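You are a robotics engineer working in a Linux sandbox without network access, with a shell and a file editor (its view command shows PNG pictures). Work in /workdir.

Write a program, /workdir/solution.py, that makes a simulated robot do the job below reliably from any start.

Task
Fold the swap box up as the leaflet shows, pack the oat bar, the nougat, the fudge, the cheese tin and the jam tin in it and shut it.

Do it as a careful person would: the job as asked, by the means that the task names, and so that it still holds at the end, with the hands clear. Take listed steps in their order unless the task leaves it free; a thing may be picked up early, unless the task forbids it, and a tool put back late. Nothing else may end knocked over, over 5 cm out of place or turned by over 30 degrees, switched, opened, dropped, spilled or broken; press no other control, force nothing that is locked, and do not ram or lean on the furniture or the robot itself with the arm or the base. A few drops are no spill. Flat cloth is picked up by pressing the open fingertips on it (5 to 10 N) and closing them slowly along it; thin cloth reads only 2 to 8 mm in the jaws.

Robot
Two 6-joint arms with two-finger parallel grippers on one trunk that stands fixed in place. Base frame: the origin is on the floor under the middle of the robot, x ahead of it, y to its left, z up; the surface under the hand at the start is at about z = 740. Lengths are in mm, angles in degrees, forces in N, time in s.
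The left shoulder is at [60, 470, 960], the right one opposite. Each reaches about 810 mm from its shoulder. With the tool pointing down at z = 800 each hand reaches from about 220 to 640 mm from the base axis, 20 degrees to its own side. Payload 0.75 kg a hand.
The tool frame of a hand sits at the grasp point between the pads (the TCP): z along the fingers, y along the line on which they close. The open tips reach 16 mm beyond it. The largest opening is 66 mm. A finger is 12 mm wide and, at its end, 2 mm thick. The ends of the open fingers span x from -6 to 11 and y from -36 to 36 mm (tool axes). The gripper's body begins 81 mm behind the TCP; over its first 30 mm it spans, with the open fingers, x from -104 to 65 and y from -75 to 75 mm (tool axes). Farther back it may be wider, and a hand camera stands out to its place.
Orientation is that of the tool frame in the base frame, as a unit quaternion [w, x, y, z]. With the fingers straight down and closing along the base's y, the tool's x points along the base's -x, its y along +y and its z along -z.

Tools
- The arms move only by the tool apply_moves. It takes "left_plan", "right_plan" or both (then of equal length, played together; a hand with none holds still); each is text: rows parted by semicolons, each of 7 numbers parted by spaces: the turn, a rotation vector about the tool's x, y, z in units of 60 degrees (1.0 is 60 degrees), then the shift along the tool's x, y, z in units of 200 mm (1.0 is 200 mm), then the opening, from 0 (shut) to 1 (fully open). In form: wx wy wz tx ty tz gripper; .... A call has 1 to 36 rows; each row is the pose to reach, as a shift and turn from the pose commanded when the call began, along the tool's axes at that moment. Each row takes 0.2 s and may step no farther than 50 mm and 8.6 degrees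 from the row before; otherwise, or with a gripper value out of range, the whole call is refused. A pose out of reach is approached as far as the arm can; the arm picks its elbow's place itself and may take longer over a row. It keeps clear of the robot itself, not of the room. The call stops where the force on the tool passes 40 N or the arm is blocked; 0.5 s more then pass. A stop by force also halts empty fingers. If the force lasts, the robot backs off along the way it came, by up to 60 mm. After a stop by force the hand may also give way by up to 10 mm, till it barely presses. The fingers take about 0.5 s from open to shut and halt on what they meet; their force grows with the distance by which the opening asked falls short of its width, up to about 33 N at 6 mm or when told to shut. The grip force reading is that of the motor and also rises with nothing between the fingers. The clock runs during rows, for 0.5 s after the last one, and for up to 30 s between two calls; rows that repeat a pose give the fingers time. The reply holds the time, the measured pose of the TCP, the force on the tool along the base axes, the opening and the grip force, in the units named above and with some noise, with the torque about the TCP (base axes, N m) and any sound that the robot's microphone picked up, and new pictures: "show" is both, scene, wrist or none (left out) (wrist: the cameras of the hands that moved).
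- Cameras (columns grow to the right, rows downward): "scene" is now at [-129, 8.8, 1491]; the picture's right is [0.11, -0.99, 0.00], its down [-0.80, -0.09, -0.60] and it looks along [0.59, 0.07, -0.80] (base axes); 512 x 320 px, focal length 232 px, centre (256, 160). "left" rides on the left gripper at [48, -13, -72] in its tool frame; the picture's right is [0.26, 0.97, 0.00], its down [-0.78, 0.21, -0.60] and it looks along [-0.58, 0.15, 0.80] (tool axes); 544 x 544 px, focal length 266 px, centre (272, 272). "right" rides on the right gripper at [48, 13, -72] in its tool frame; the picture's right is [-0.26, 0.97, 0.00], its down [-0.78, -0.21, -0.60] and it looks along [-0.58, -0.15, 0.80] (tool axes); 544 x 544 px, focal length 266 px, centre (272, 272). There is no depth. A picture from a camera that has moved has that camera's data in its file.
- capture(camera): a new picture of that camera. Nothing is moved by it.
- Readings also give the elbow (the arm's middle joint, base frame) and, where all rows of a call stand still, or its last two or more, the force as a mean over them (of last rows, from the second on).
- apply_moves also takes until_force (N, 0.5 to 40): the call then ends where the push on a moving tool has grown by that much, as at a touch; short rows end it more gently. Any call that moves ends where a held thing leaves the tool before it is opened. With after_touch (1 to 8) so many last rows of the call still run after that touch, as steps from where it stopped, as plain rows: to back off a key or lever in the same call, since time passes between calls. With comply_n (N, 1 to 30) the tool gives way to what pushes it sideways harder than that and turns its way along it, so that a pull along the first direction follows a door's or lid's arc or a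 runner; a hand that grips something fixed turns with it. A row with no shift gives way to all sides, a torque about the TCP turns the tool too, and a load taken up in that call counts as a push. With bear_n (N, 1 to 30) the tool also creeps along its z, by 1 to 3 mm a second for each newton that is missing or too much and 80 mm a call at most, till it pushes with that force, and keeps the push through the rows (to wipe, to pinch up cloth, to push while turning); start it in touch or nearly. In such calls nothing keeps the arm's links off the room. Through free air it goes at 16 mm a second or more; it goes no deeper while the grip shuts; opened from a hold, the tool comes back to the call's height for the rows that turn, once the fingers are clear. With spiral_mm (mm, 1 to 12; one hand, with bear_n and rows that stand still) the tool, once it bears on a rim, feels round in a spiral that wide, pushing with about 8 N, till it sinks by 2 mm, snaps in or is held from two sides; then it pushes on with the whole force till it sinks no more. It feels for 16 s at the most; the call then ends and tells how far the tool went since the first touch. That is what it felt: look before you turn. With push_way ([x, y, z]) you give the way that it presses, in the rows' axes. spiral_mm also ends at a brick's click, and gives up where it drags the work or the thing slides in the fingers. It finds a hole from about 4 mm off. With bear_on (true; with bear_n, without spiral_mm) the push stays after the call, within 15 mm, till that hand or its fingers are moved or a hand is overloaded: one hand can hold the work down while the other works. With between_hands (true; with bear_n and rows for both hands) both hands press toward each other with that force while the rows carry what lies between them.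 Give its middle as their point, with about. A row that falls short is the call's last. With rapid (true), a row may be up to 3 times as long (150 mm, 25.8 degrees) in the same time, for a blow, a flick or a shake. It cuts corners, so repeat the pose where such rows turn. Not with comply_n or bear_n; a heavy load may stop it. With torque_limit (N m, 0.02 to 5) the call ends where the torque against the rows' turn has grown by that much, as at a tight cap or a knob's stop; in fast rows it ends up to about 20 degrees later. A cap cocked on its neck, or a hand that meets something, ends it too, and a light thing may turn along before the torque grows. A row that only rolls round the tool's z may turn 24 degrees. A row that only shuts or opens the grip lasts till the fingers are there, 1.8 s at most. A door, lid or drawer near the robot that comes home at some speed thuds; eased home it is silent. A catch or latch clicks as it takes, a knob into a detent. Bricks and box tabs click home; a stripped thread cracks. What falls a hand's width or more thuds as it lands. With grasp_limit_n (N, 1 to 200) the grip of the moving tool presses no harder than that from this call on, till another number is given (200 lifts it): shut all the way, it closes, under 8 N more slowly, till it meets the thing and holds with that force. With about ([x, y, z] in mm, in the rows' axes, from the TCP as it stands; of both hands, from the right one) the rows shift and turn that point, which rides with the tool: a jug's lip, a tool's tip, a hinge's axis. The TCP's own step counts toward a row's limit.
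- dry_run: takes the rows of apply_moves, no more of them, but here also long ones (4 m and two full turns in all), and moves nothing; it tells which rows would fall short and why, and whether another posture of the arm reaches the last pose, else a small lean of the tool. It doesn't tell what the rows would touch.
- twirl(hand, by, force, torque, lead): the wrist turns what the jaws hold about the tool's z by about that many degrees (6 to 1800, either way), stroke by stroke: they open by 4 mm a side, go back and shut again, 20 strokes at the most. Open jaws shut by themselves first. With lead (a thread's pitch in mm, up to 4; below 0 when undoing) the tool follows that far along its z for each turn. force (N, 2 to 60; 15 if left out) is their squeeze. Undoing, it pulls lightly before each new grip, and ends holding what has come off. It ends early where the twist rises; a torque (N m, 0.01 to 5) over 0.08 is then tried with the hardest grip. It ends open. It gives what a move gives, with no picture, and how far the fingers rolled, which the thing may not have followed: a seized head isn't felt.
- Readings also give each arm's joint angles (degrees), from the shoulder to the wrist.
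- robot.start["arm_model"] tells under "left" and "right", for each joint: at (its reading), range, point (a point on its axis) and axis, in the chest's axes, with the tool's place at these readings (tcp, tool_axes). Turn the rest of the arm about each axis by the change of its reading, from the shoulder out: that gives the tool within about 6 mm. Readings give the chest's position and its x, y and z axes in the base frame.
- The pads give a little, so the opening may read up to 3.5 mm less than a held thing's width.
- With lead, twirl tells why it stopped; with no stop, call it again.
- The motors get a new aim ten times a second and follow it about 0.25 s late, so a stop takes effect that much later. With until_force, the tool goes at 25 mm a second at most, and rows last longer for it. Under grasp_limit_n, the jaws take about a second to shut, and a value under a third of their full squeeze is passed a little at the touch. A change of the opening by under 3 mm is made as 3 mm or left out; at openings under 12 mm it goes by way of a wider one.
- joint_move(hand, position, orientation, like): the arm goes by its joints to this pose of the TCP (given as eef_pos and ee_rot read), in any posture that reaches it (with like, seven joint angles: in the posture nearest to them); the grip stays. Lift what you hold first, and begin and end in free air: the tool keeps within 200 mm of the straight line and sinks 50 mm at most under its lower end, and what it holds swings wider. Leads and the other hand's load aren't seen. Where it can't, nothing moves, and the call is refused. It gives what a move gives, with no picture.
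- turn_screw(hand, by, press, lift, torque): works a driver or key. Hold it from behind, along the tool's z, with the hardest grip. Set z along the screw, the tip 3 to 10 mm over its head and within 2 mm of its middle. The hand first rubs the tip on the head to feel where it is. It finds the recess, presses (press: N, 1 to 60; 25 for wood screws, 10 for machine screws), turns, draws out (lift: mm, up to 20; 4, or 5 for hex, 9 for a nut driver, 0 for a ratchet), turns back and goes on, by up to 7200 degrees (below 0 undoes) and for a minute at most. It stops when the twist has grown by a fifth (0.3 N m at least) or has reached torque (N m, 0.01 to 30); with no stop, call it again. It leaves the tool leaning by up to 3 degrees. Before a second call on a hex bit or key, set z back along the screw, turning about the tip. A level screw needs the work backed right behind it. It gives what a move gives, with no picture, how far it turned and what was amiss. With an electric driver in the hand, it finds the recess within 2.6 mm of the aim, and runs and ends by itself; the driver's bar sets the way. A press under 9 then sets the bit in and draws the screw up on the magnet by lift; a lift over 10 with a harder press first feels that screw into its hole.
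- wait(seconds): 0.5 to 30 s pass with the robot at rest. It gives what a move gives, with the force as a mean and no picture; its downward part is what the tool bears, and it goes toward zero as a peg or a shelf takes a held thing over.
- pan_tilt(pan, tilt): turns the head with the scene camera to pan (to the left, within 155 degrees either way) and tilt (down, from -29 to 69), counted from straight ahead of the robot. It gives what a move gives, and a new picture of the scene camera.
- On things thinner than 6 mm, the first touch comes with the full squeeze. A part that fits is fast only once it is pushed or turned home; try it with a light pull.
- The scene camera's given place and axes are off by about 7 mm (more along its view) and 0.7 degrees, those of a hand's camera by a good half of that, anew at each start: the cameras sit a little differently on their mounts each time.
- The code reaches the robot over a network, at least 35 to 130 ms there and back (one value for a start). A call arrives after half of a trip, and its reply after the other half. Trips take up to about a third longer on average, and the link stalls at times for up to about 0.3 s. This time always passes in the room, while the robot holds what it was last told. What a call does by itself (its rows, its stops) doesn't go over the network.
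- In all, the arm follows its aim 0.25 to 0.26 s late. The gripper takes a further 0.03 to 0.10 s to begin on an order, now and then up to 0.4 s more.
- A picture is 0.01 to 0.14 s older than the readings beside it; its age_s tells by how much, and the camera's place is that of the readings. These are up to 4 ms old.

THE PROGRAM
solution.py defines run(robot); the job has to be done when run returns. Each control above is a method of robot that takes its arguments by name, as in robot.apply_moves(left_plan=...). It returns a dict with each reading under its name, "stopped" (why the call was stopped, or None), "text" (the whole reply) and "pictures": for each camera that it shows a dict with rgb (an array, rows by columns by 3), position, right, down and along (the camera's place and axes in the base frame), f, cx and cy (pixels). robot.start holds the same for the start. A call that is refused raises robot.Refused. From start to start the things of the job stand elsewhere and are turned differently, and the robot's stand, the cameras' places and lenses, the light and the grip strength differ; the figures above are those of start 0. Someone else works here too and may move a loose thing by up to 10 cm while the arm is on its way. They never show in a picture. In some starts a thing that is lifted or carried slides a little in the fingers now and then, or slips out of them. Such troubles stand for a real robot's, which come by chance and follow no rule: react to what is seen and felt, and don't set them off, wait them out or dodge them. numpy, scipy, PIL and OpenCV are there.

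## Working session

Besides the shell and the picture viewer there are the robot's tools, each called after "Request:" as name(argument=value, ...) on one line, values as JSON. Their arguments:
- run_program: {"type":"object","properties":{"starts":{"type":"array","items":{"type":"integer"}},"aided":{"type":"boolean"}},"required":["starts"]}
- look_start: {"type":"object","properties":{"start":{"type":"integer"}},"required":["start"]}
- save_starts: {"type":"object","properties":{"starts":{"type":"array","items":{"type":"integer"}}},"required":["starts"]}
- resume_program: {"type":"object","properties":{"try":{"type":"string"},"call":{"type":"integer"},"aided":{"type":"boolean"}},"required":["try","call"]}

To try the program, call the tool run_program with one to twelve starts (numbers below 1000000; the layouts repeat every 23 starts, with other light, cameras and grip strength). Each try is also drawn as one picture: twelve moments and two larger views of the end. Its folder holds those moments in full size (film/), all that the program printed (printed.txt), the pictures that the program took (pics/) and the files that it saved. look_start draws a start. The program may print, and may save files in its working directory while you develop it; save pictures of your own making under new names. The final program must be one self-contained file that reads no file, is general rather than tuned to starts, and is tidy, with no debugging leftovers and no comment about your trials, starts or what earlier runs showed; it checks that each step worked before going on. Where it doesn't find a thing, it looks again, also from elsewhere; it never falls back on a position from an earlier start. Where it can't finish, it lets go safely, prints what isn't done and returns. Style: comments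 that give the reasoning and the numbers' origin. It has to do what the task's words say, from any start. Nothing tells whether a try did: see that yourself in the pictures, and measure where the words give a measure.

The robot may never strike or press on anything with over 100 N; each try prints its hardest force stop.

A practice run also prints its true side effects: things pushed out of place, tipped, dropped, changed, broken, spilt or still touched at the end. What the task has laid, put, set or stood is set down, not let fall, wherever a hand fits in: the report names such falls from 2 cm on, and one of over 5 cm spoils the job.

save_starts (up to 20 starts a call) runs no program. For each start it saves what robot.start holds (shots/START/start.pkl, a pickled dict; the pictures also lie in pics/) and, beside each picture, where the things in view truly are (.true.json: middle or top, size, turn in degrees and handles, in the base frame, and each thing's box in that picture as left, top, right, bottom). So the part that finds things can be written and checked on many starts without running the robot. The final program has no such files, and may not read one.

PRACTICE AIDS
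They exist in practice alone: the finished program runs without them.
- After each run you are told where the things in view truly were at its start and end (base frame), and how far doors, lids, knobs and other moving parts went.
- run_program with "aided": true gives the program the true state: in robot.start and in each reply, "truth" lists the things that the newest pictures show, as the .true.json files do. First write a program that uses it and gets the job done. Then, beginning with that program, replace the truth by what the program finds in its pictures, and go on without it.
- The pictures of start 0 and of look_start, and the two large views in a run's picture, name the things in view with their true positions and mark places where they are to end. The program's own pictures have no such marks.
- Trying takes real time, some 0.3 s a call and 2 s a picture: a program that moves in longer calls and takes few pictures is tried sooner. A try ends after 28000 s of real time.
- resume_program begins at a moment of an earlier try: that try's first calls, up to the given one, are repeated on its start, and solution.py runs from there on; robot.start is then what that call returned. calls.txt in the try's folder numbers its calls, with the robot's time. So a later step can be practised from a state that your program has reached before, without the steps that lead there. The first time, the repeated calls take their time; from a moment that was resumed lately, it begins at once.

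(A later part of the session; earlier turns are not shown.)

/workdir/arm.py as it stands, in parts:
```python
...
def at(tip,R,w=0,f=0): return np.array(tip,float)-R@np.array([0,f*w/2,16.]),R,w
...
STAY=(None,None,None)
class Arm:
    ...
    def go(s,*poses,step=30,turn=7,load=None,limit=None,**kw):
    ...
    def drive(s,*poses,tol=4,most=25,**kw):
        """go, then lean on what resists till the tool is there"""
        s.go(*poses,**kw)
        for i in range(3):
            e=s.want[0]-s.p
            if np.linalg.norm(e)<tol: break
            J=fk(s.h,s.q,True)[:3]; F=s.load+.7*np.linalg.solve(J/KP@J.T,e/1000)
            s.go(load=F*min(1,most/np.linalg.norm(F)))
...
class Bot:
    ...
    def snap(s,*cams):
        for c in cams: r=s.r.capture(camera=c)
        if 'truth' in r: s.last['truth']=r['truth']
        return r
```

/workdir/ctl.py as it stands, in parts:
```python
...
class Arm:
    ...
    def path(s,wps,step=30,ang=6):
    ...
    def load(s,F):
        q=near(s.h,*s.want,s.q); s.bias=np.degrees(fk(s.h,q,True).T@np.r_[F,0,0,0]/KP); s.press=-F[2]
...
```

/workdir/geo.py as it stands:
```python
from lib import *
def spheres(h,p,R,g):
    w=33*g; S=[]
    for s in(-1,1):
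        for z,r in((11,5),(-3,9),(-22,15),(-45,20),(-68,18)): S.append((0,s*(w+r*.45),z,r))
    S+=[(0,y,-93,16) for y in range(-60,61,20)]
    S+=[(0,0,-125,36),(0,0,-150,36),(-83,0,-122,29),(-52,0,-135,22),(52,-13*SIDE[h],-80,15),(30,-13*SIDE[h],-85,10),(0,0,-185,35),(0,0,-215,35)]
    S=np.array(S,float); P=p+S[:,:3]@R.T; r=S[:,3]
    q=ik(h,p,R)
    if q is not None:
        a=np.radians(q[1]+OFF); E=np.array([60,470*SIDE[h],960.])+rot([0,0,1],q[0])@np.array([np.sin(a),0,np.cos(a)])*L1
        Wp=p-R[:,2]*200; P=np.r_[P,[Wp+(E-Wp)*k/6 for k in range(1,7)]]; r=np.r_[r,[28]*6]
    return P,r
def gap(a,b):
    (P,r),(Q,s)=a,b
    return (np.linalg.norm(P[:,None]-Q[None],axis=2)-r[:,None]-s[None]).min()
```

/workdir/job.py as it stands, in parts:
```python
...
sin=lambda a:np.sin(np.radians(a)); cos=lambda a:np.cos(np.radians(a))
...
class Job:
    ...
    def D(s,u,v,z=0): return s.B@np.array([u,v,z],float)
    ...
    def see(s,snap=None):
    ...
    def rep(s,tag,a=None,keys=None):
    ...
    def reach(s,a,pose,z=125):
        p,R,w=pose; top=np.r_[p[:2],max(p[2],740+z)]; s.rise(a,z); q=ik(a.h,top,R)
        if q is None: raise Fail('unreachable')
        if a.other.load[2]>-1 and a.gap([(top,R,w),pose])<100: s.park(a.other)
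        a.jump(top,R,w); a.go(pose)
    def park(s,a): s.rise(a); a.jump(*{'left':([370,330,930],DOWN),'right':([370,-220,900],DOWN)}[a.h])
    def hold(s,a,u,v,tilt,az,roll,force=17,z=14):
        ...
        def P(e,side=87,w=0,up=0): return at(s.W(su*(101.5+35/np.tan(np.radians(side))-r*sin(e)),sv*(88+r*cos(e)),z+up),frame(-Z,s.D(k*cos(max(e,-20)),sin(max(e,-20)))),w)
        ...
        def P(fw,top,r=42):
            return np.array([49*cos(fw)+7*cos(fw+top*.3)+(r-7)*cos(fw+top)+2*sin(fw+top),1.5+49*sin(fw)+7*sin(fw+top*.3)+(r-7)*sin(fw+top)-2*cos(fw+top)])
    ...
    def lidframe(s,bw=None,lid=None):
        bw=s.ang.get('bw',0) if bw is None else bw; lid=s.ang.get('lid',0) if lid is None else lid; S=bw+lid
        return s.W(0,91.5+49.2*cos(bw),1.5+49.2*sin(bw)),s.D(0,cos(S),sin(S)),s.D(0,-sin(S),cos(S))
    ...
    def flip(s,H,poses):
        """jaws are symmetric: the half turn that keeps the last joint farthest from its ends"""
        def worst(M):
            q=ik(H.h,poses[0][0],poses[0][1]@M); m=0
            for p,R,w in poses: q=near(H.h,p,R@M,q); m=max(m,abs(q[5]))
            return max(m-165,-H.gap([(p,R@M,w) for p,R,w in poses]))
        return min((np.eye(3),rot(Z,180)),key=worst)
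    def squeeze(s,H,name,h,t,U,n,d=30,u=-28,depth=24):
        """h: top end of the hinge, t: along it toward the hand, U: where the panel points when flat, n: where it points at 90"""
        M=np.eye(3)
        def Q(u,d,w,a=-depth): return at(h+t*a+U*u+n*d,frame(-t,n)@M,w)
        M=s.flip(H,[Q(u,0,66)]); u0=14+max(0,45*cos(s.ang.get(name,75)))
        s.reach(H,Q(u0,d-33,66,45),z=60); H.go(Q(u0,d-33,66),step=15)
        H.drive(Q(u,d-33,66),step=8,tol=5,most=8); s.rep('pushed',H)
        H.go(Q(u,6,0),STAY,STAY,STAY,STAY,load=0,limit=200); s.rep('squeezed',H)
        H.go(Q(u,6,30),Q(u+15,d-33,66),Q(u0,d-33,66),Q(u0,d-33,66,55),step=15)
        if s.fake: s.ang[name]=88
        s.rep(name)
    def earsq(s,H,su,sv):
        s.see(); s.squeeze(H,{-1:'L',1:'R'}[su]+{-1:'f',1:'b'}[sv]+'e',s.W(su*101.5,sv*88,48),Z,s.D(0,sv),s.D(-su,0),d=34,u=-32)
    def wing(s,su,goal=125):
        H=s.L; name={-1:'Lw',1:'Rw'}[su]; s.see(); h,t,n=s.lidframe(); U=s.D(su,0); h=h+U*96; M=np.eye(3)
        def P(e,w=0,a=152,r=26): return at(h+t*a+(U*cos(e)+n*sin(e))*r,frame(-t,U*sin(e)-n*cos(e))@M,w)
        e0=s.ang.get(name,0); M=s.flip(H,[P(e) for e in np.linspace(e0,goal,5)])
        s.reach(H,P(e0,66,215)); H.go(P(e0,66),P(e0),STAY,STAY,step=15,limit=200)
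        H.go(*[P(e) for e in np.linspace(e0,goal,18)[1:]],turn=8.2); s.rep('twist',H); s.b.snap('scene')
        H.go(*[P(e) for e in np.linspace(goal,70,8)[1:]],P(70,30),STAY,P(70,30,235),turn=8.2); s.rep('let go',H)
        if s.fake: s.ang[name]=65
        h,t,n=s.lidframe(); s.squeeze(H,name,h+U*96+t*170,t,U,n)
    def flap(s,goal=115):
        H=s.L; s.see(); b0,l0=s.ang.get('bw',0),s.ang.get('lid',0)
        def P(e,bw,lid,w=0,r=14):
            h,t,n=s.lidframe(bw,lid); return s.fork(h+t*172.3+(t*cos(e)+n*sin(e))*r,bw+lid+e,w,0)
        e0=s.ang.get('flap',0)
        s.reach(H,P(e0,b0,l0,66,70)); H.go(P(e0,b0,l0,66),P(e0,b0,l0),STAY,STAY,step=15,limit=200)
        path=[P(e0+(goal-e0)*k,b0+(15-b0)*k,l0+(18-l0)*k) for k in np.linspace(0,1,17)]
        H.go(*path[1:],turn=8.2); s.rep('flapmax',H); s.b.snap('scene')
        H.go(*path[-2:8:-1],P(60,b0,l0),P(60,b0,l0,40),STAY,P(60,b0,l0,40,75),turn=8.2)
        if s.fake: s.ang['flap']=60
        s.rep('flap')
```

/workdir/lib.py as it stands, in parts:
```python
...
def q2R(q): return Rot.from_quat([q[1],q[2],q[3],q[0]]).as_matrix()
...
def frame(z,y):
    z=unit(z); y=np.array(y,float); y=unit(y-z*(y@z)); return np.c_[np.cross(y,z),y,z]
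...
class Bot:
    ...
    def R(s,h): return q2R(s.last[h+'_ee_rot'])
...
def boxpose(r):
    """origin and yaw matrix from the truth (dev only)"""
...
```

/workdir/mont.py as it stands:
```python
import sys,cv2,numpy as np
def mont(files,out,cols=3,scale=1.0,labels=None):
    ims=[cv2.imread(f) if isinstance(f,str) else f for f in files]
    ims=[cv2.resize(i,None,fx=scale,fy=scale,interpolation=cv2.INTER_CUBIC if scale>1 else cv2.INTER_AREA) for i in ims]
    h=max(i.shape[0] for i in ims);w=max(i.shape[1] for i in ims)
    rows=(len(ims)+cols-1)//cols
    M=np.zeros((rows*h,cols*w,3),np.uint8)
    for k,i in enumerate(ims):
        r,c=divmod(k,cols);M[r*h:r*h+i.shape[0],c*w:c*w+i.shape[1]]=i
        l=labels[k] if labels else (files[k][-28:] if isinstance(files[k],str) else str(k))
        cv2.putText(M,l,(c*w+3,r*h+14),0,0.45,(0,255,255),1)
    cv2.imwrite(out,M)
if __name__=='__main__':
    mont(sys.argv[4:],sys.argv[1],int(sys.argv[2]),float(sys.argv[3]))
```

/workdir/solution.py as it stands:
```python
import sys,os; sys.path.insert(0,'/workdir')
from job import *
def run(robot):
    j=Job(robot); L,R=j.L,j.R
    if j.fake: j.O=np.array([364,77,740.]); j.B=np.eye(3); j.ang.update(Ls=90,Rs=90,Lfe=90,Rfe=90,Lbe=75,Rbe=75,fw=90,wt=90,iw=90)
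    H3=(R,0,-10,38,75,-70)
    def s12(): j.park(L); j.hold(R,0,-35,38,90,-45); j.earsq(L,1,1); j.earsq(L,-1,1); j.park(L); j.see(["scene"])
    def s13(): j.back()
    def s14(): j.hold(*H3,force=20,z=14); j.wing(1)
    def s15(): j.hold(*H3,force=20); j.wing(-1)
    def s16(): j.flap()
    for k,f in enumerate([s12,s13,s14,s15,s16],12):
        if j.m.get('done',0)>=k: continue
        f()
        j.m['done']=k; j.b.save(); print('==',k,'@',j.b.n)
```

```bash
cd /workdir && python3 - <<'E'
s=open('job.py').read()
s=s.replace("M=s.flip(H,[Q(u,0,66)]); u0=14+max(0,45*cos(s.ang.get(name,75)))","M=s.flip(H,[Q(u,0,66)]); u0=16+max(0,45*cos(s.ang.get(name,75))); d0=d-14")
s=s.replace("s.reach(H,Q(u0,d-33,66,45),z=60); H.go(Q(u0,d-33,66),step=15)\n        H.drive(Q(u,d-33,66),","s.reach(H,Q(u0,d0-33,66,45),z=60); H.go(Q(u0,d0-33,66),step=15)\n        H.drive(Q(14,d-38,66),Q(0,d-33,66),Q(u,d-33,66),")
s=s.replace("def squeeze(s,H,name,h,t,U,n,d=30,u=-28,depth=24)","def squeeze(s,H,name,h,t,U,n,d=21,u=-25,depth=24)")
s=s.replace("Q(u+15,d-33,66),Q(u0,d-33,66),Q(u0,d-33,66,55),step=15)","Q(u+15,d-33,66),Q(20,d-33,66),Q(20,d-33,66,55),step=15)")
open('job.py','w').write(s)
E
python3 fake.py 0 2>&1 | tail -3; echo /workdir/runs/055_start0 13 > resume.txt; cat > cn.py <<'E'
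import pickle,sys,glob
d=glob.glob('runs/%03d_*'%int(sys.argv[1]))[0]; st=pickle.load(open(d+'/state.pkl','rb')); t=st[int(sys.argv[2])]['t']
L=[l.split() for l in open(d+'/calls.txt') if l[0].isdigit()]
print(d, min((l for l in L if l[3]!='capture'),key=lambda l:abs(float(l[1])-t)))
open('resume.txt','w').write('/workdir/'+d+' '+' '.join(sys.argv[3:]))
E
python3 cn.py 55 330 13; python3 mont.py /tmp/m.png 2 1.4 $(ls runs/055_start0/pics/*scene.png | tail -4)
```

```text
  WARN call 80 {'joint left': array([-56.,  38.,  57.,  30., 122., -48.])}
== 16 @ 80
calls 80 t 165.39999999999927
runs/055_start0 ['337', '604.8', 's', 'apply_moves']
```

View /tmp/m.png

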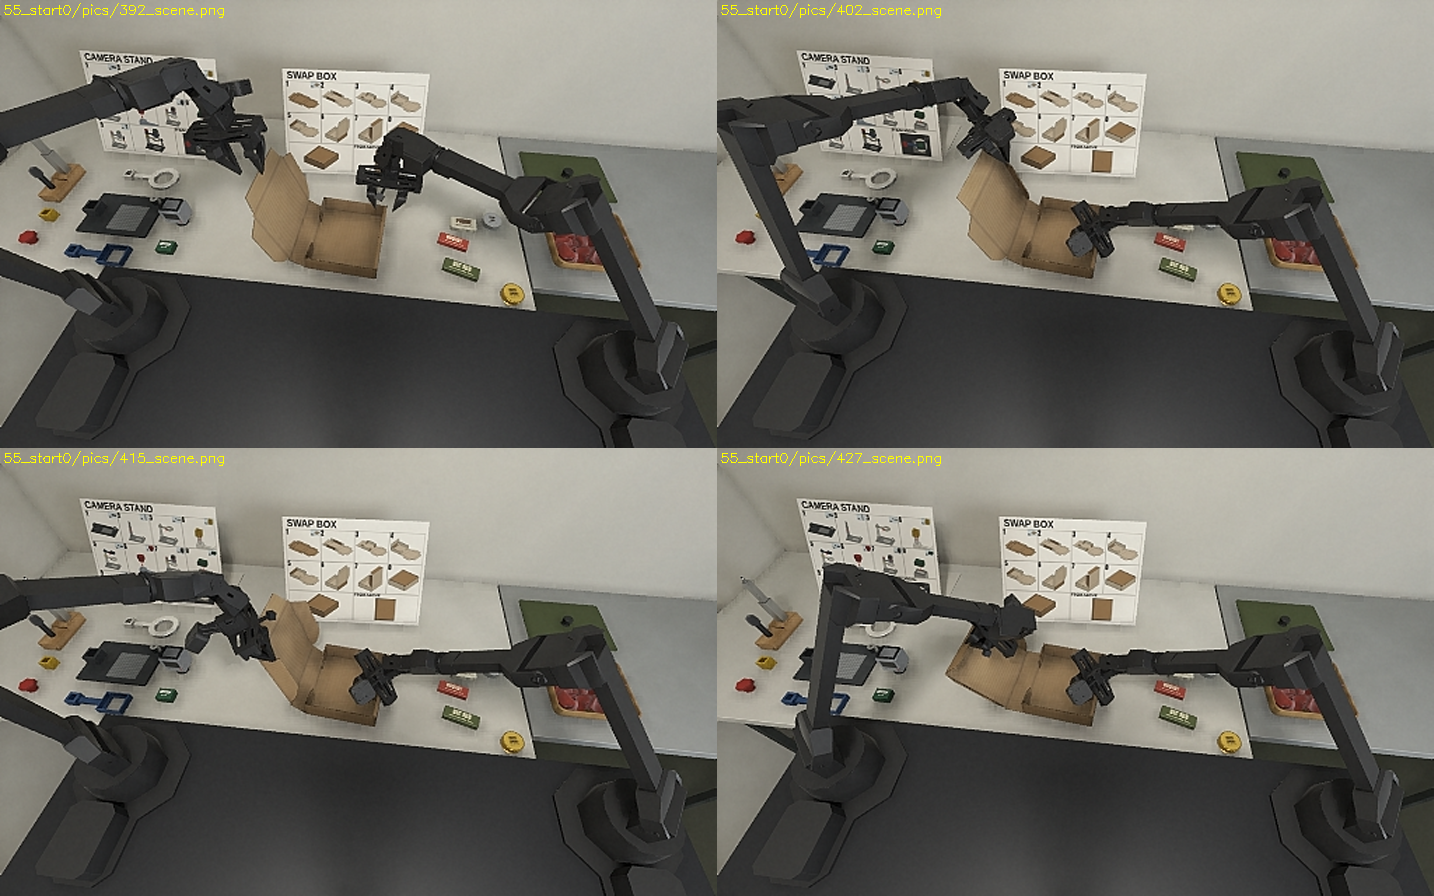

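```bash
cd /workdir && sed -i 's/H3=(R,0,-10,38,75,-70)/H3=(R,0,10,30,75,-70)/' solution.py; python3 fake.py 0 2>&1 | tail -9
```

```text
== 14 @ 56
== 15 @ 75
  WARN left body near lid -18 at flapmax
  WARN left body near flap -16 at flapmax
  WARN left body near Rw -15 at flapmax
WARN LIMIT 79 left [-55.4  38.7  55.   30.7 123.6 -47. ]
  WARN call 80 {'joint left': array([-56.,  38.,  57.,  30., 122., -48.])}
== 16 @ 80
calls 80 t 164.9999999999993
```

Request:
resume_program(try="055_start0", call=337, aided=true)

```text
start 0: the program crashed; ended at 699 s after 43 calls; force stops 0; side effects: swap box roll is still touched; picture: runs/056_start0/film.png
truly, at the start (base frame, mm): swap box middle [438.0, 59.0, 741.0], turned 7.0 degrees; oat bar middle [308.0, -228.0, 749.0], turned -107.0 degrees; swap box inside top [438.0, 61.0, 743.0], turned 7.0 degrees; nougat middle [391.0, -214.0, 749.0], turned -106.0 degrees; fudge middle [455.0, -247.0, 748.0], turned -93.0 degrees; cheese tin middle [252.0, -349.0, 749.0], turned -81.0 degrees; jam tin middle [475.0, -328.0, 749.0], turned -88.0 degrees; swap box left side middle [313.0, 44.0, 741.0], turned to 0.0 degrees (shut 90.0, open 0.0); swap box left front ear middle [327.0, -73.0, 741.0], turned to -0.0 degrees (shut 90.0, open 0.0); swap box front wall middle [452.0, -56.0, 741.0], turned to -0.0 degrees (shut 90.0, open 0.0); swap box wall top middle [455.0, -84.0, 741.0], turned to -0.0 degrees (shut 90.0, open 0.0); swap box left back ear middle [299.0, 159.0, 741.0], turned to 0.0 degrees (shut 90.0, open 0.0); swap box inner wall middle [459.0, -111.0, 741.0], turned to 0.0 degrees (shut 90.0, open 0.0); swap box back wall middle [424.0, 175.0, 741.0], turned to -0.0 degrees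 (shut 90.0, open 0.0); swap box right side middle [563.0, 74.0, 741.0], turned to 0.0 degrees (shut 90.0, open 0.0); swap box right front ear middle [577.0, -42.0, 741.0], turned to -0.0 degrees (shut 90.0, open 0.0)
truly, at the end (base frame, mm): swap box middle [366.0, 75.0, 741.0], turned -2.0 degrees; oat bar middle [308.0, -228.0, 749.0], turned -107.0 degrees; swap box inside top [366.0, 77.0, 743.0], turned -2.0 degrees; nougat middle [391.0, -214.0, 749.0], turned -106.0 degrees; fudge middle [455.0, -247.0, 748.0], turned -93.0 degrees; cheese tin middle [252.0, -349.0, 749.0], turned -81.0 degrees; swap box left side middle [265.0, 78.0, 766.0], turned to 89.8 degrees (shut 90.0, open 0.0); swap box wall top middle [364.0, -13.0, 790.0], turned to 94.3 degrees (shut 90.0, open 0.0); swap box left back ear middle [295.0, 164.0, 766.0], turned to 93.9 degrees (shut 90.0, open 0.0); swap box right side middle [468.0, 72.0, 766.0], turned to 90.5 degrees (shut 90.0, open 0.0); swap box back wall middle [370.0, 191.0, 748.0], turned to 14.5 degrees (shut 90.0, open 0.0); swap box right back ear middle [443.0, 161.0, 766.0], turned to 90.6 degrees (shut 90.0, open 0.0); swap box lid flap middle [374.0, 316.0, 909.0], turned to 52.9 degrees (shut 90.0, open 0.0); swap box lid middle [372.0, 268.0, 822.0], turned to 37.3 degrees (shut 90.0, open 0.0); swap box right lid wing middle [478.0, 253.0, 835.0], turned to 62.7 degrees (shut 90.0, open 0.0); swap box left lid wing middle [265.0, 260.0, 835.0], turned to 60.5 degrees (shut 90.0, open 0.0)
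truly, parts that move: swap box left side turns from 90 (shut) to 0 (open) degrees: 0 at the start, 0 to 89.9 on the way, 89.8 at the end; swap box left front ear turns from 90 (shut) to 0 (open) degrees: -0 at the start, -0 to -0 on the way, -0 at the end; swap box front wall turns from 90 (shut) to 0 (open) degrees: -0 at the start, -0 to 90.3 on the way, 89.5 at the end; swap box wall top turns from 90 (shut) to 0 (open) degrees: -0 at the start, -0 to 95.1 on the way, 94.3 at the end; swap box left back ear turns from 90 (shut) to 0 (open) degrees: 0 at the start, 0 to 94.1 on the way, 93.9 at the end; swap box inner wall turns from 90 (shut) to 0 (open) degrees: 0 at the start, 0 to 0 on the way, 0 at the end; swap box back wall turns from 90 (shut) to 0 (open) degrees: -0 at the start, -0.1 to 89.1 on the way, 14.5 at the end; swap box right side turns from 90 (shut) to 0 (open) degrees: 0 at the start, 0 to 90.6 on the way, 90.5 at the end
#339 twist e[ 3  2 -2] F[11 -3 -1] w2 box 368,73,-4 lid=38 Rw=124 flap=-25
#340 let go e[ 0  3 -1] F[ 1 -1 -5] w30 box 369,73,-4 Rw=63 flap=-9
#345 pushed e[2 1 2] F[ 6  0 -1] w66 box 353,82,4 bw=30 lid=50 Rw=85
#346 squeezed e[2 0 2] F[-4  3  0] w0 box 353,82,5 bw=25 Rw=76
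#347 Rw  box 351,83,5 bw=38 lid=43 Rw=63
== 14 @ 347
#358 twist e[ 0 -2  1] F[-3  6 -2] w2 box 351,82,7 bw=44 lid=38 Lw=120 flap=-21
#359 let go e[-2  2  1] F[ 0 -1 -5] w30 box 351,82,7 bw=42 lid=40 Lw=61 flap=-9
#363 pushed e[-4 -2  1] F[-9  4 -2] w66 box 362,77,1 lid=42 Lw=93
#364 squeezed e[-2 -2  4] F[-7  6 -2] w0 box 365,76,-1 bw=35 lid=51 Lw=74
#365 Lw  box 366,76,-1 bw=41 lid=44 Lw=61
== 15 @ 365
#369 flapmax e[ 8  1 -4] F[-9  9  5] w2 box 366,75,-2 bw=-1 lid=36 flap=110
WARN LIMIT 369 left [-58.5  54.3  29.4  42.1 137.5 -35.9]
  ! 370 left hand out of reach, approached as far as the arm can: row 16 (row 16: joint 5 at its end (1 is at the shoulder); short by 17.0 mm and 0.0 degrees)
Traceback (most recent call last):
  File "solution.py", line 14, in run
    f()
    ~^^
  File "solution.py", line 11, in s16
    def s16(): j.flap()
               ~~~~~~^^
  File "/workdir/job.py", line 244, in flap
    H.go(*path[-2:8:-1],P(60,b0,l0),P(60,b0,l0,40),STAY,P(60,b0,l0,40,75),turn=8.2)
    ~~~~^^^^^^^^^^^^^^^^^^^^^^^^^^^^^^^^^^^^^^^^^^^^^^^^^^^^^^^^^^^^^^^^^^^^^^^^^^^
  File "/workdir/arm.py", line 62, in go
    s.b.call('apply_moves',**kw)
    ~~~~~~~~^^^^^^^^^^^^^^^^^^^^
  File "/workdir/arm.py", line 105, in call
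    s.L.reset(); s.R.reset(); s.save(); raise Fail('stopped')
                                        ^^^^^^^^^^^^^^^^^^^^^
arm.Fail: stopped
```

```bash
cd /workdir && python3 - <<'E'
s=open('job.py').read()
a=s.index("    def squeeze(s"); b=s.index("    def earsq(s")
s=s[:a]+'''    def squeeze(s,H,name,h,t,U,n,r=31,depth=24):
        """h: top end of the hinge, t: along it toward the hand, U: where the panel points when flat, n: where it points at 90"""
        M=np.eye(3)
        def Q(A,B,a=-depth,w=None):
            A,B=[h+t*a+U*p[0]+n*p[1] for p in (A,B)]
            return at((A+B)/2,frame(-t,B-A)@M,min(66,np.linalg.norm(B-A)) if w is None else w)
        on=lambda e:(r*cos(e)+3*sin(e),r*sin(e)-3*cos(e))
        e0=s.ang.get(name,70); first=(-12,-25),(on(e0)[0]+13,25); last=(-r+5,-3),(-r+5,15)
        M=s.flip(H,[Q(*first),Q(*last)])
        s.reach(H,Q(*first,45,66),z=60); H.go(Q(*first,w=66),step=15)
        H.drive(Q((-16,-3),(on(e0)[0]+8,27)),Q((-22,-3),on(92)),Q((-r+5,-3),on(122)),step=6,turn=5,tol=5,most=8); s.rep('pushed',H)
        H.go(Q((-r+5,-3),on(140),w=0),Q(*last,w=0),STAY,STAY,STAY,load=0,limit=200); s.rep('squeezed',H)
        H.go(Q(*last,w=30),Q(*first,w=66),Q(*first,55,66),step=15)
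        if s.fake: s.ang[name]=88
        s.b.snap('scene'); s.rep(name)
'''+s[b:]
s=s.replace("s.D(-su,0),d=34,u=-32)","s.D(-su,0),r=36)").replace("s.squeeze(H,name,h+U*96+t*170,t,U,n)","s.squeeze(H,name,h+U*96+t*170+n*10,t,U,n)")
s=s.replace("H.go(*path[-2:8:-1],P(60,b0,l0),P(60,b0,l0,40),STAY,P(60,b0,l0,40,75),turn=8.2)","H.go(P(85,16,28),P(58,17,36),P(58,17,36,40),STAY,P(58,17,36,40,75),turn=8.2)")
s=s.replace("s.ang['flap']=60","s.ang.update(flap=55,bw=16,lid=37)")
open('job.py','w').write(s)
E
sed -i 's/H3=(R,0,10,30,75,-70)/H3=(R,0,45,32,75,0)/; s/force=20/force=22/' solution.py; python3 fake.py 0 2>&1 | tail -12; python3 cn.py 55 330 13
```

```text
  WARN call 18 {'hands': np.float64(4.0)}
  WARN call 19 {'hands': np.float64(8.0)}
== 12 @ 21
== 13 @ 40
== 14 @ 57
== 15 @ 76
  WARN call 80 {'hands': np.float64(19.0)}
  WARN left body near lid -18 at flapmax
  WARN left body near flap -16 at flapmax
  WARN left body near Rw -15 at flapmax
== 16 @ 81
calls 81 t 163.0999999999994
runs/055_start0 ['337', '604.8', 's', 'apply_moves']
```

Request:
resume_program(try="055_start0", call=337, aided=true)

```text
start 0: the program ran to its end; ended at 698 s after 42 calls; force stops 0; side effects: swap box is still touched; picture: runs/057_start0/film.png
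truly, at the start (base frame, mm): swap box middle [438.0, 59.0, 741.0], turned 7.0 degrees; oat bar middle [308.0, -228.0, 749.0], turned -107.0 degrees; swap box inside top [438.0, 61.0, 743.0], turned 7.0 degrees; nougat middle [391.0, -214.0, 749.0], turned -106.0 degrees; fudge middle [455.0, -247.0, 748.0], turned -93.0 degrees; cheese tin middle [252.0, -349.0, 749.0], turned -81.0 degrees; jam tin middle [475.0, -328.0, 749.0], turned -88.0 degrees; swap box left side middle [313.0, 44.0, 741.0], turned to 0.0 degrees (shut 90.0, open 0.0); swap box left front ear middle [327.0, -73.0, 741.0], turned to -0.0 degrees (shut 90.0, open 0.0); swap box front wall middle [452.0, -56.0, 741.0], turned to -0.0 degrees (shut 90.0, open 0.0); swap box wall top middle [455.0, -84.0, 741.0], turned to -0.0 degrees (shut 90.0, open 0.0); swap box left back ear middle [299.0, 159.0, 741.0], turned to 0.0 degrees (shut 90.0, open 0.0); swap box inner wall middle [459.0, -111.0, 741.0], turned to 0.0 degrees (shut 90.0, open 0.0); swap box back wall middle [424.0, 175.0, 741.0], turned to -0.0 degrees (shut 90.0, open 0.0); swap box right side middle [563.0, 74.0, 741.0], turned to 0.0 degrees (shut 90.0, open 0.0); swap box right front ear middle [577.0, -42.0, 741.0], turned to -0.0 degrees (shut 90.0, open 0.0)
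truly, at the end (base frame, mm): swap box middle [374.0, 76.0, 741.0], turned -11.0 degrees; oat bar middle [308.0, -228.0, 749.0], turned -107.0 degrees; swap box inside top [374.0, 78.0, 743.0], turned -11.0 degrees; nougat middle [391.0, -214.0, 749.0], turned -106.0 degrees; cheese tin middle [252.0, -349.0, 749.0], turned -81.0 degrees; swap box back wall middle [397.0, 190.0, 745.0], turned to 7.8 degrees (shut 90.0, open 0.0); swap box right back ear middle [463.0, 148.0, 766.0], turned to 90.6 degrees (shut 90.0, open 0.0); swap box left back ear middle [318.0, 175.0, 766.0], turned to 93.8 degrees (shut 90.0, open 0.0); swap box right side middle [473.0, 56.0, 766.0], turned to 90.5 degrees (shut 90.0, open 0.0); swap box left side middle [274.0, 96.0, 766.0], turned to 89.8 degrees (shut 90.0, open 0.0); swap box inner wall middle [357.0, -7.0, 766.0], turned to 84.9 degrees (shut 90.0, open 0.0); swap box wall top middle [356.0, -11.0, 790.0], turned to 94.2 degrees (shut 90.0, open 0.0); swap box front wall middle [356.0, -14.0, 766.0], turned to 89.4 degrees (shut 90.0, open 0.0); swap box left front ear middle [286.0, 3.0, 766.0], turned to 89.6 degrees (shut 90.0, open 0.0); swap box lid flap middle [431.0, 363.0, 850.0], turned to -62.1 degrees (shut 90.0, open 0.0); swap box lid middle [415.0, 279.0, 803.0], turned to 31.5 degrees (shut 90.0, open 0.0)
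truly, parts that move: swap box left side turns from 90 (shut) to 0 (open) degrees: 0 at the start, 0 to 89.8 on the way, 89.8 at the end; swap box left front ear turns from 90 (shut) to 0 (open) degrees: -0 at the start, -0 to 89.6 on the way, 89.6 at the end; swap box front wall turns from 90 (shut) to 0 (open) degrees: -0 at the start, -0 to 89.4 on the way, 89.4 at the end; swap box wall top turns from 90 (shut) to 0 (open) degrees: -0 at the start, -0 to 94.2 on the way, 94.2 at the end; swap box left back ear turns from 90 (shut) to 0 (open) degrees: 0 at the start, 0 to 94 on the way, 93.8 at the end; swap box inner wall turns from 90 (shut) to 0 (open) degrees: 0 at the start, 0 to 85 on the way, 84.9 at the end; swap box back wall turns from 90 (shut) to 0 (open) degrees: -0 at the start, -0 to 30.6 on the way, 7.8 at the end; swap box right side turns from 90 (shut) to 0 (open) degrees: 0 at the start, 0 to 90.6 on the way, 90.5 at the end
#340 twist e[ 1 -1  0] F[ 8  0 -1] w2 box 369,75,-4 bw=29 lid=30 Rw=124 flap=-23
#341 let go e[2 2 0] F[ 1  0 -5] w30 box 369,75,-4 bw=31 Rw=63 flap=-8
#347 pushed e[2 1 4] F[6 2 4] w33 box 369,75,-6 bw=3 lid=76 flap=-106
#348 squeezed e[5 1 7] F[7 0 1] w0 box 369,75,-6 flap=-100
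#349 Rw  box 370,75,-6 bw=12 flap=-60
== 14 @ 349
#354 twist e[ 1 -1  2] F[-5  4 -1] w0 box 370,76,-6 lid=37
#355 let go e[-1  0  1] F[ 1  0 -4] w30 box 370,76,-6 
#360 pushed e[-3 -3 -1] F[-7  1  1] w33 box 372,75,-8 lid=54 flap=-64
#361 squeezed e[-4 -3  0] F[-11   0   2] w0 box 374,75,-11 bw=9 lid=58 flap=-67
#362 Lw  box 374,75,-11 bw=14 flap=-62
== 15 @ 362
#366 flapmax e[ 1 -1  3] F[-7  5  1] w0 box 374,76,-11 bw=8 lid=32
#367 flap  box 374,76,-11 
== 16 @ 367
```

```bash
cd /workdir && python3 - <<'E'
import pickle
from lib import *
st=pickle.load(open('runs/057_start0/state.pkl','rb'))
for k in range(330,350):
    r=st[k]['read']; O,B=boxpose(r); T={t['name'][9:]:t for t in r['truth']}
    p=np.array(r['left_eef_pos']); R=q2R(r['left_ee_rot']); w=r['left_grip_width']
    if 'lid' not in T: print(k,'-'); continue
    h=B.T@(T['lid']['pivot']-O); c=B.T@(T['lid']['centre']-O); S=np.arctan2(c[2]-h[2],c[1]-h[1])
    M=np.array([[1,0,0],[0,np.cos(S),np.sin(S)],[0,-np.sin(S),np.cos(S)]])
    f=[M@(B.T@(p+R@[0,s*w/2,16]-O)-h) for s in (1,-1)]
    print(k,'S%.0f'%np.degrees(S),f[0].round(),f[1].round(),[T[n]['now'] for n in('lid','lid flap','right lid wing') if n in T])
E
```

```text
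330 S72 [-48. 255.   1.] [-47. 251.  51.] [39.9, -1.2]
331 S59 [-20. 206. -44.] [-17. 181.  -1.] [31.7, -1.2, 0.2]
332 S58 [-20. 205. -43.] [-17. 180.  -0.] [31.1, -1.2]
333 S58 [-21. 205. -43.] [-17. 179.  -1.] [31.0, -1.2]
334 S58 [-22. 204. -43.] [-19. 178.  -0.] [30.6, -1.2]
335 S58 [-22. 204. -43.] [-19. 178.  -0.] [30.6, -1.2]
336 S57 [-22. 205. -42.] [-19. 179.   1.] [30.4, -1.2]
337 -
338 -
339 -
340 S58 [ 82. 151.  24.] [ 80. 151.  23.] [29.7, -22.7, 123.8]
341 -
342 -
343 -
344 S75 [ 85. 164. -44.] [128. 179.   4.] [74.9, -102.7, 62.8]
345 S79 [ 73. 167. -33.] [ 86. 178.  -5.] [74.3, -103.0, 62.7]
346 S80 [ 70. 166. -33.] [ 82. 177.  -5.] [76.3, -104.9, 62.7]
347 S79 [ 69. 166. -31.] [ 81. 176.  -3.] [76.3, -106.0, 62.7]
348 S81 [ 71. 169. -29.] [ 71. 169. -29.] [77.3, -100.1, 62.7]
349 -
```

```bash
cd /workdir && python3 - <<'E'
s=open('job.py').read()
s=s.replace("{'left':([370,330,930],DOWN)","{'left':([370,330,930 if s.ang.get('lid',0)<10 else 1060],DOWN)")
s=s.replace("turn=8.2); s.rep('let go',H)","turn=8.2); s.b.snap('scene'); s.rep('let go',H)")
s=s.replace("[su]; s.see(); h,t,n=s.lidframe(); U","[su]; s.see(['scene']); h,t,n=s.lidframe(); U").replace("H=s.L; s.see(); b0,l0","H=s.L; s.see(['scene']); b0,l0")
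open('job.py','w').write(s)
E
python3 fake.py 0 2>&1 | tail -6; python3 cn.py 55 330 13
```

```text
  WARN call 80 {'hands': np.float64(19.0)}
  WARN left body near lid -18 at flapmax
  WARN left body near flap -16 at flapmax
  WARN left body near Rw -15 at flapmax
== 16 @ 81
calls 81 t 162.49999999999943
runs/055_start0 ['337', '604.8', 's', 'apply_moves']
```

Request:
resume_program(try="055_start0", call=337, aided=true)

```text
start 0: the program ran to its end; ended at 683 s after 44 calls; force stops 0; side effects: swap box is still touched; picture: runs/058_start0/film.png
truly, at the start (base frame, mm): swap box middle [438.0, 59.0, 741.0], turned 7.0 degrees; oat bar middle [308.0, -228.0, 749.0], turned -107.0 degrees; swap box inside top [438.0, 61.0, 743.0], turned 7.0 degrees; nougat middle [391.0, -214.0, 749.0], turned -106.0 degrees; fudge middle [455.0, -247.0, 748.0], turned -93.0 degrees; cheese tin middle [252.0, -349.0, 749.0], turned -81.0 degrees; jam tin middle [475.0, -328.0, 749.0], turned -88.0 degrees; swap box left side middle [313.0, 44.0, 741.0], turned to 0.0 degrees (shut 90.0, open 0.0); swap box left front ear middle [327.0, -73.0, 741.0], turned to -0.0 degrees (shut 90.0, open 0.0); swap box front wall middle [452.0, -56.0, 741.0], turned to -0.0 degrees (shut 90.0, open 0.0); swap box wall top middle [455.0, -84.0, 741.0], turned to -0.0 degrees (shut 90.0, open 0.0); swap box left back ear middle [299.0, 159.0, 741.0], turned to 0.0 degrees (shut 90.0, open 0.0); swap box inner wall middle [459.0, -111.0, 741.0], turned to 0.0 degrees (shut 90.0, open 0.0); swap box back wall middle [424.0, 175.0, 741.0], turned to -0.0 degrees (shut 90.0, open 0.0); swap box right side middle [563.0, 74.0, 741.0], turned to 0.0 degrees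 (shut 90.0, open 0.0); swap box right front ear middle [577.0, -42.0, 741.0], turned to -0.0 degrees (shut 90.0, open 0.0)
truly, at the end (base frame, mm): swap box middle [371.0, 76.0, 741.0], turned -5.0 degrees; oat bar middle [308.0, -228.0, 749.0], turned -107.0 degrees; swap box inside top [371.0, 78.0, 743.0], turned -5.0 degrees; nougat middle [391.0, -214.0, 749.0], turned -106.0 degrees; cheese tin middle [252.0, -349.0, 749.0], turned -81.0 degrees; swap box back wall middle [381.0, 192.0, 747.0], turned to 12.1 degrees (shut 90.0, open 0.0); swap box lid flap middle [393.0, 322.0, 903.0], turned to 53.7 degrees (shut 90.0, open 0.0); swap box right back ear middle [452.0, 157.0, 766.0], turned to 90.7 degrees (shut 90.0, open 0.0); swap box left back ear middle [305.0, 169.0, 766.0], turned to 93.9 degrees (shut 90.0, open 0.0); swap box right side middle [472.0, 67.0, 766.0], turned to 90.5 degrees (shut 90.0, open 0.0); swap box left side middle [270.0, 85.0, 766.0], turned to 89.8 degrees (shut 90.0, open 0.0); swap box inner wall middle [363.0, -8.0, 766.0], turned to 84.9 degrees (shut 90.0, open 0.0); swap box wall top middle [363.0, -12.0, 790.0], turned to 94.2 degrees (shut 90.0, open 0.0); swap box front wall middle [362.0, -15.0, 766.0], turned to 89.4 degrees (shut 90.0, open 0.0); swap box left front ear middle [291.0, -5.0, 766.0], turned to 89.6 degrees (shut 90.0, open 0.0); swap box lid middle [388.0, 271.0, 818.0], turned to 37.7 degrees (shut 90.0, open 0.0)
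truly, parts that move: swap box left side turns from 90 (shut) to 0 (open) degrees: 0 at the start, 0 to 89.8 on the way, 89.8 at the end; swap box left front ear turns from 90 (shut) to 0 (open) degrees: -0 at the start, -0 to 89.6 on the way, 89.6 at the end; swap box front wall turns from 90 (shut) to 0 (open) degrees: -0 at the start, -0 to 89.4 on the way, 89.4 at the end; swap box wall top turns from 90 (shut) to 0 (open) degrees: -0 at the start, -0 to 94.2 on the way, 94.2 at the end; swap box left back ear turns from 90 (shut) to 0 (open) degrees: 0 at the start, 0 to 94 on the way, 93.9 at the end; swap box inner wall turns from 90 (shut) to 0 (open) degrees: 0 at the start, 0 to 85 on the way, 84.9 at the end; swap box back wall turns from 90 (shut) to 0 (open) degrees: -0 at the start, -0 to 44.1 on the way, 12.1 at the end; swap box right side turns from 90 (shut) to 0 (open) degrees: 0 at the start, 0 to 90.6 on the way, 90.5 at the end
#340 twist e[ 1 -1 -1] F[ 9 -3  0] w2 box 368,74,-4 bw=35 lid=36 Rw=123 flap=-25
#341 let go e[ 2  1 -2] F[ 1 -1 -5] w30 box 368,74,-4 lid=34 flap=-9
#345 pushed e[ 2 -1  0] F[11 -3  0] w33 box 369,75,-4 bw=37 lid=38 Rw=62
#346 squeezed e[7 8 1] F[13 -1  0] w2 box 369,75,-4 bw=44 lid=27
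#347 Rw  box 369,75,-4 bw=38
== 14 @ 347
#352 twist e[-3 -3 -3] F[-10   6  -1] w2 box 369,75,-4 bw=35 lid=32 Lw=120 flap=-26
#353 let go e[ 0  1 -5] F[ 0  0 -6] w30 box 370,76,-5 flap=-10
#357 pushed e[1 1 2] F[-6  2 -3] w34 box 370,76,-5 bw=37 lid=39 Lw=58 flap=-7
#358 squeezed e[-2  2  1] F[-8  5  2] w3 box 370,76,-5 flap=-9
#359 Lw  box 370,76,-5 lid=36
== 15 @ 359
#363 flapmax e[ 2 -4  2] F[-8  6  3] w2 box 371,76,-5 bw=-1 flap=108
#364 flap  box 371,76,-5 bw=12 lid=38 flap=54
== 16 @ 364
```

```bash
cd /workdir && cat > lidh.py <<'E'
import pickle,sys,glob
from lib import *
st=pickle.load(open(glob.glob('runs/%03d_*'%int(sys.argv[1]))[0]+'/state.pkl','rb'))
for k in range(int(sys.argv[2]),int(sys.argv[3])+1):
    r=st[k]['read']; O,B=boxpose(r); T={t['name'][9:]:t for t in r['truth']}
    p=np.array(r['left_eef_pos']); R=q2R(r['left_ee_rot']); w=r['left_grip_width']
    if 'lid' in T: h=B.T@(T['lid']['pivot']-O); c=B.T@(T['lid']['centre']-O); S=np.arctan2(c[2]-h[2],c[1]-h[1])
    elif 'S' not in dir(): continue
    M=np.array([[1,0,0],[0,np.cos(S),np.sin(S)],[0,-np.sin(S),np.cos(S)]])
    f=[M@(B.T@(p+R@[0,s*w/2,16]-O)-h) for s in (1,-1)]
    print(k,'S%.0f'%np.degrees(S),f[0].round(),f[1].round(),{n:T[n]['now'] for n in('lid','lid flap','right lid wing','left lid wing') if n in T})
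E
python3 lidh.py 58 339 347;python3 lidh.py 58 353 359; python3 mont.py /tmp/m.png 2 1.6 $(ls runs/058_start0/pics/*scene.png | sed -n '3,4p')
```

```text
340 S70 [ 82. 149.  22.] [ 81. 149.  21.] {'lid': 35.6, 'lid flap': -25.2, 'right lid wing': 123.4}
341 S69 [120. 231.  23.] [ 92. 230.  33.] {'lid': 33.5, 'lid flap': -9.1}
342 S69 [ 83. 214. -20.] [ 96. 215.  45.] {'lid flap': -9.0, 'right lid wing': 62.5}
343 S69 [ 83. 215. -21.] [ 96. 216.  43.] {'lid flap': -9.0, 'right lid wing': 62.5}
344 S69 [ 84. 144. -21.] [ 97. 146.  44.] {'lid': 33.5, 'lid flap': -9.0, 'right lid wing': 62.5}
345 S76 [ 72. 145.  -9.] [ 84. 149.  21.] {'lid': 38.4, 'lid flap': -8.7, 'right lid wing': 62.5}
346 S71 [ 77. 147.  -2.] [ 77. 147.  -0.] {'lid': 26.9, 'lid flap': -9.2, 'right lid wing': 62.4}
347 S71 [ 81. 220. -36.] [ 94. 223.  29.] {'lid flap': -9.2, 'right lid wing': 62.4}
353 S68 [-120.  232.   10.] [-92. 233.  20.] {'lid': 32.5, 'lid flap': -10.0}
354 S68 [-80. 213. -17.] [-96. 213.  47.] {'lid flap': -10.0, 'left lid wing': 60.5}
355 S68 [-80. 214. -16.] [-96. 214.  47.] {'lid flap': -10.0, 'left lid wing': 60.5}
356 S68 [-82. 148. -19.] [-99. 149.  45.] {'lid': 32.5, 'lid flap': -10.0, 'left lid wing': 60.5}
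357 S75 [-69. 147. -11.] [-82. 151.  20.] {'lid': 38.6, 'lid flap': -7.3, 'left lid wing': 58.3}
358 S74 [-73. 148.  -2.] [-73. 148.   1.] {'lid': 37.7, 'lid flap': -8.9, 'left lid wing': 58.3}
359 S73 [-86. 221. -42.] [-102.  227.   22.] {'lid': 36.1, 'lid flap': -8.9}
```

View /tmp/m.png

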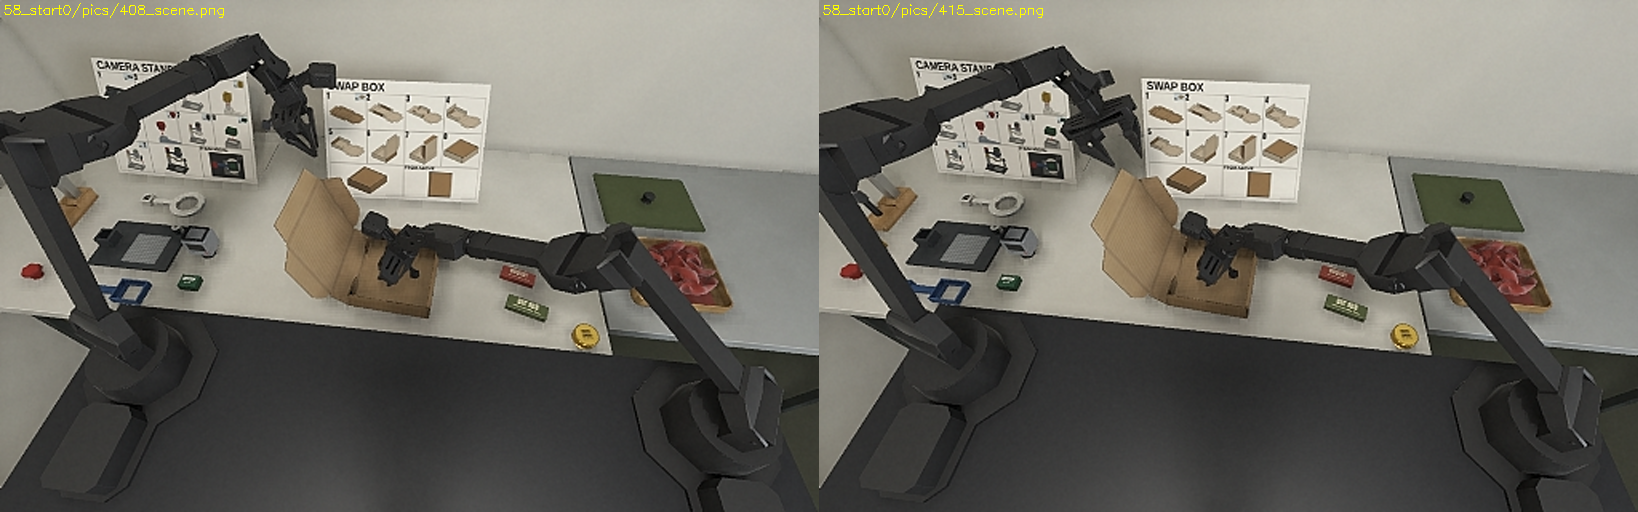

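```bash
cd /workdir && python3 - <<'E'
s=open('job.py').read()
s=s.replace("t,U,n,r=31,depth=24):","t,U,n,r=31,depth=24,e0=60):").replace("e0=s.ang.get(name,70); first","first").replace("s.D(-su,0),r=36)","s.D(-su,0),r=36,e0=72)")
open('job.py','w').write(s)
E
python3 cn.py 55 330 13
```

```text
runs/055_start0 ['337', '604.8', 's', 'apply_moves']
```

Request:
resume_program(try="055_start0", call=337, aided=true)

```text
start 0: the program ran to its end; ended at 686 s after 44 calls; force stops 0; side effects: swap box is still touched; picture: runs/059_start0/film.png
truly, at the start (base frame, mm): swap box middle [438.0, 59.0, 741.0], turned 7.0 degrees; oat bar middle [308.0, -228.0, 749.0], turned -107.0 degrees; swap box inside top [438.0, 61.0, 743.0], turned 7.0 degrees; nougat middle [391.0, -214.0, 749.0], turned -106.0 degrees; fudge middle [455.0, -247.0, 748.0], turned -93.0 degrees; cheese tin middle [252.0, -349.0, 749.0], turned -81.0 degrees; jam tin middle [475.0, -328.0, 749.0], turned -88.0 degrees; swap box left side middle [313.0, 44.0, 741.0], turned to 0.0 degrees (shut 90.0, open 0.0); swap box left front ear middle [327.0, -73.0, 741.0], turned to -0.0 degrees (shut 90.0, open 0.0); swap box front wall middle [452.0, -56.0, 741.0], turned to -0.0 degrees (shut 90.0, open 0.0); swap box wall top middle [455.0, -84.0, 741.0], turned to -0.0 degrees (shut 90.0, open 0.0); swap box left back ear middle [299.0, 159.0, 741.0], turned to 0.0 degrees (shut 90.0, open 0.0); swap box inner wall middle [459.0, -111.0, 741.0], turned to 0.0 degrees (shut 90.0, open 0.0); swap box back wall middle [424.0, 175.0, 741.0], turned to -0.0 degrees (shut 90.0, open 0.0); swap box right side middle [563.0, 74.0, 741.0], turned to 0.0 degrees (shut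 90.0, open 0.0); swap box right front ear middle [577.0, -42.0, 741.0], turned to -0.0 degrees (shut 90.0, open 0.0)
truly, at the end (base frame, mm): swap box middle [374.0, 75.0, 741.0], turned -9.0 degrees; oat bar middle [308.0, -228.0, 749.0], turned -107.0 degrees; swap box inside top [375.0, 77.0, 743.0], turned -9.0 degrees; nougat middle [391.0, -214.0, 749.0], turned -106.0 degrees; cheese tin middle [252.0, -349.0, 749.0], turned -81.0 degrees; swap box back wall middle [392.0, 190.0, 745.0], turned to 7.9 degrees (shut 90.0, open 0.0); swap box left back ear middle [315.0, 172.0, 766.0], turned to 93.8 degrees (shut 90.0, open 0.0); swap box right back ear middle [461.0, 151.0, 766.0], turned to 90.7 degrees (shut 90.0, open 0.0); swap box right side middle [474.0, 60.0, 766.0], turned to 90.5 degrees (shut 90.0, open 0.0); swap box left side middle [274.0, 91.0, 766.0], turned to 89.8 degrees (shut 90.0, open 0.0); swap box inner wall middle [361.0, -8.0, 766.0], turned to 84.9 degrees (shut 90.0, open 0.0); swap box wall top middle [361.0, -12.0, 790.0], turned to 94.2 degrees (shut 90.0, open 0.0); swap box front wall middle [360.0, -15.0, 766.0], turned to 89.4 degrees (shut 90.0, open 0.0); swap box left front ear middle [289.0, -1.0, 766.0], turned to 89.6 degrees (shut 90.0, open 0.0); swap box lid flap middle [420.0, 366.0, 850.0], turned to -58.6 degrees (shut 90.0, open 0.0); swap box lid middle [407.0, 280.0, 803.0], turned to 31.0 degrees (shut 90.0, open 0.0)
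truly, parts that move: swap box left side turns from 90 (shut) to 0 (open) degrees: 0 at the start, 0 to 89.8 on the way, 89.8 at the end; swap box left front ear turns from 90 (shut) to 0 (open) degrees: -0 at the start, -0 to 89.6 on the way, 89.6 at the end; swap box front wall turns from 90 (shut) to 0 (open) degrees: -0 at the start, -0 to 89.4 on the way, 89.4 at the end; swap box wall top turns from 90 (shut) to 0 (open) degrees: -0 at the start, -0 to 94.2 on the way, 94.2 at the end; swap box left back ear turns from 90 (shut) to 0 (open) degrees: 0 at the start, 0 to 94 on the way, 93.8 at the end; swap box inner wall turns from 90 (shut) to 0 (open) degrees: 0 at the start, 0 to 85 on the way, 84.9 at the end; swap box back wall turns from 90 (shut) to 0 (open) degrees: -0 at the start, -0 to 36.5 on the way, 7.9 at the end; swap box right side turns from 90 (shut) to 0 (open) degrees: 0 at the start, 0 to 90.6 on the way, 90.5 at the end
#339 twist e[ 2 -1 -1] F[11 -3  0] w2 box 369,74,-4 bw=36 lid=35 Rw=124 flap=-25
#340 let go e[ 2  0 -2] F[ 1  0 -4] w30 box 369,74,-4 lid=33 flap=-9
#344 pushed e[ 2 -2 -1] F[11 -3  0] w33 box 369,75,-4 bw=29 lid=48 Rw=63
#345 squeezed e[ 7  9 -1] F[13 -1  0] w2 box 369,75,-4 bw=34 lid=39
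#346 Rw  box 369,75,-4 bw=17 flap=-8
== 14 @ 346
#351 twist e[-5 -3 -1] F[-10   3   2] w2 box 370,75,-4 Lw=119 flap=-28
#352 let go e[-1  0  2] F[ 0 -1 -5] w30 box 370,75,-5 Lw=60 flap=-11
#357 pushed e[-4 -2  1] F[-10   2   5] w34 box 372,75,-6 bw=2 lid=77 flap=-85
#358 squeezed e[-6 -3  1] F[-13   1   1] w0 box 374,75,-9 bw=8 lid=71
#359 Lw  box 374,75,-9 bw=15 flap=-59
== 15 @ 359
#363 flapmax e[ 4 -5 -1] F[-6  5  2] w0 box 374,75,-9 bw=8 lid=31
#364 flap  box 374,75,-9 
== 16 @ 364
```

```bash
cd /workdir && python3 lidh.py 59 340 346;python3 lidh.py 59 352 358; python3 mont.py /tmp/m.png 2 1.6 $(ls runs/059_start0/pics/*scene.png | sed -n '3,4p')
```

```text
340 S69 [120. 230.  24.] [ 92. 229.  34.] {'lid': 32.6, 'lid flap': -9.2}
341 S69 [ 83. 215. -11.] [126. 216.  39.] {'lid flap': -9.2, 'right lid wing': 62.7}
342 S69 [ 83. 215. -13.] [126. 217.  37.] {'lid flap': -9.2, 'right lid wing': 62.7}
343 S72 [ 84. 151. -13.] [127. 155.  36.] {'lid': 50.5, 'lid flap': -8.1, 'right lid wing': 62.7}
344 S77 [ 71. 148.  -7.] [ 83. 153.  23.] {'lid': 47.9, 'lid flap': -7.9, 'right lid wing': 62.7}
345 S73 [ 77. 150.  -2.] [ 77. 150.   0.] {'lid': 39.3, 'lid flap': -9.3, 'right lid wing': 62.7}
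346 S73 [ 83. 223. -30.] [126. 229.  19.] {'lid flap': -7.5, 'right lid wing': 62.6}
355 S69 [-84. 155. -38.] [-127.  166.   10.] {'lid': 69.4, 'lid flap': -118.0, 'left lid wing': 60.1}
356 S78 [-81. 150. -38.] [-93. 162.  -9.] {'lid': 75.6, 'lid flap': -86.4, 'left lid wing': 60.1}
357 S79 [-82. 150. -39.] [-94. 162. -11.] {'lid': 76.8, 'lid flap': -85.1, 'left lid wing': 60.1}
358 S79 [-95. 148. -29.] [-95. 148. -29.] {'lid': 70.6, 'lid flap': -85.0, 'left lid wing': 60.1}
```

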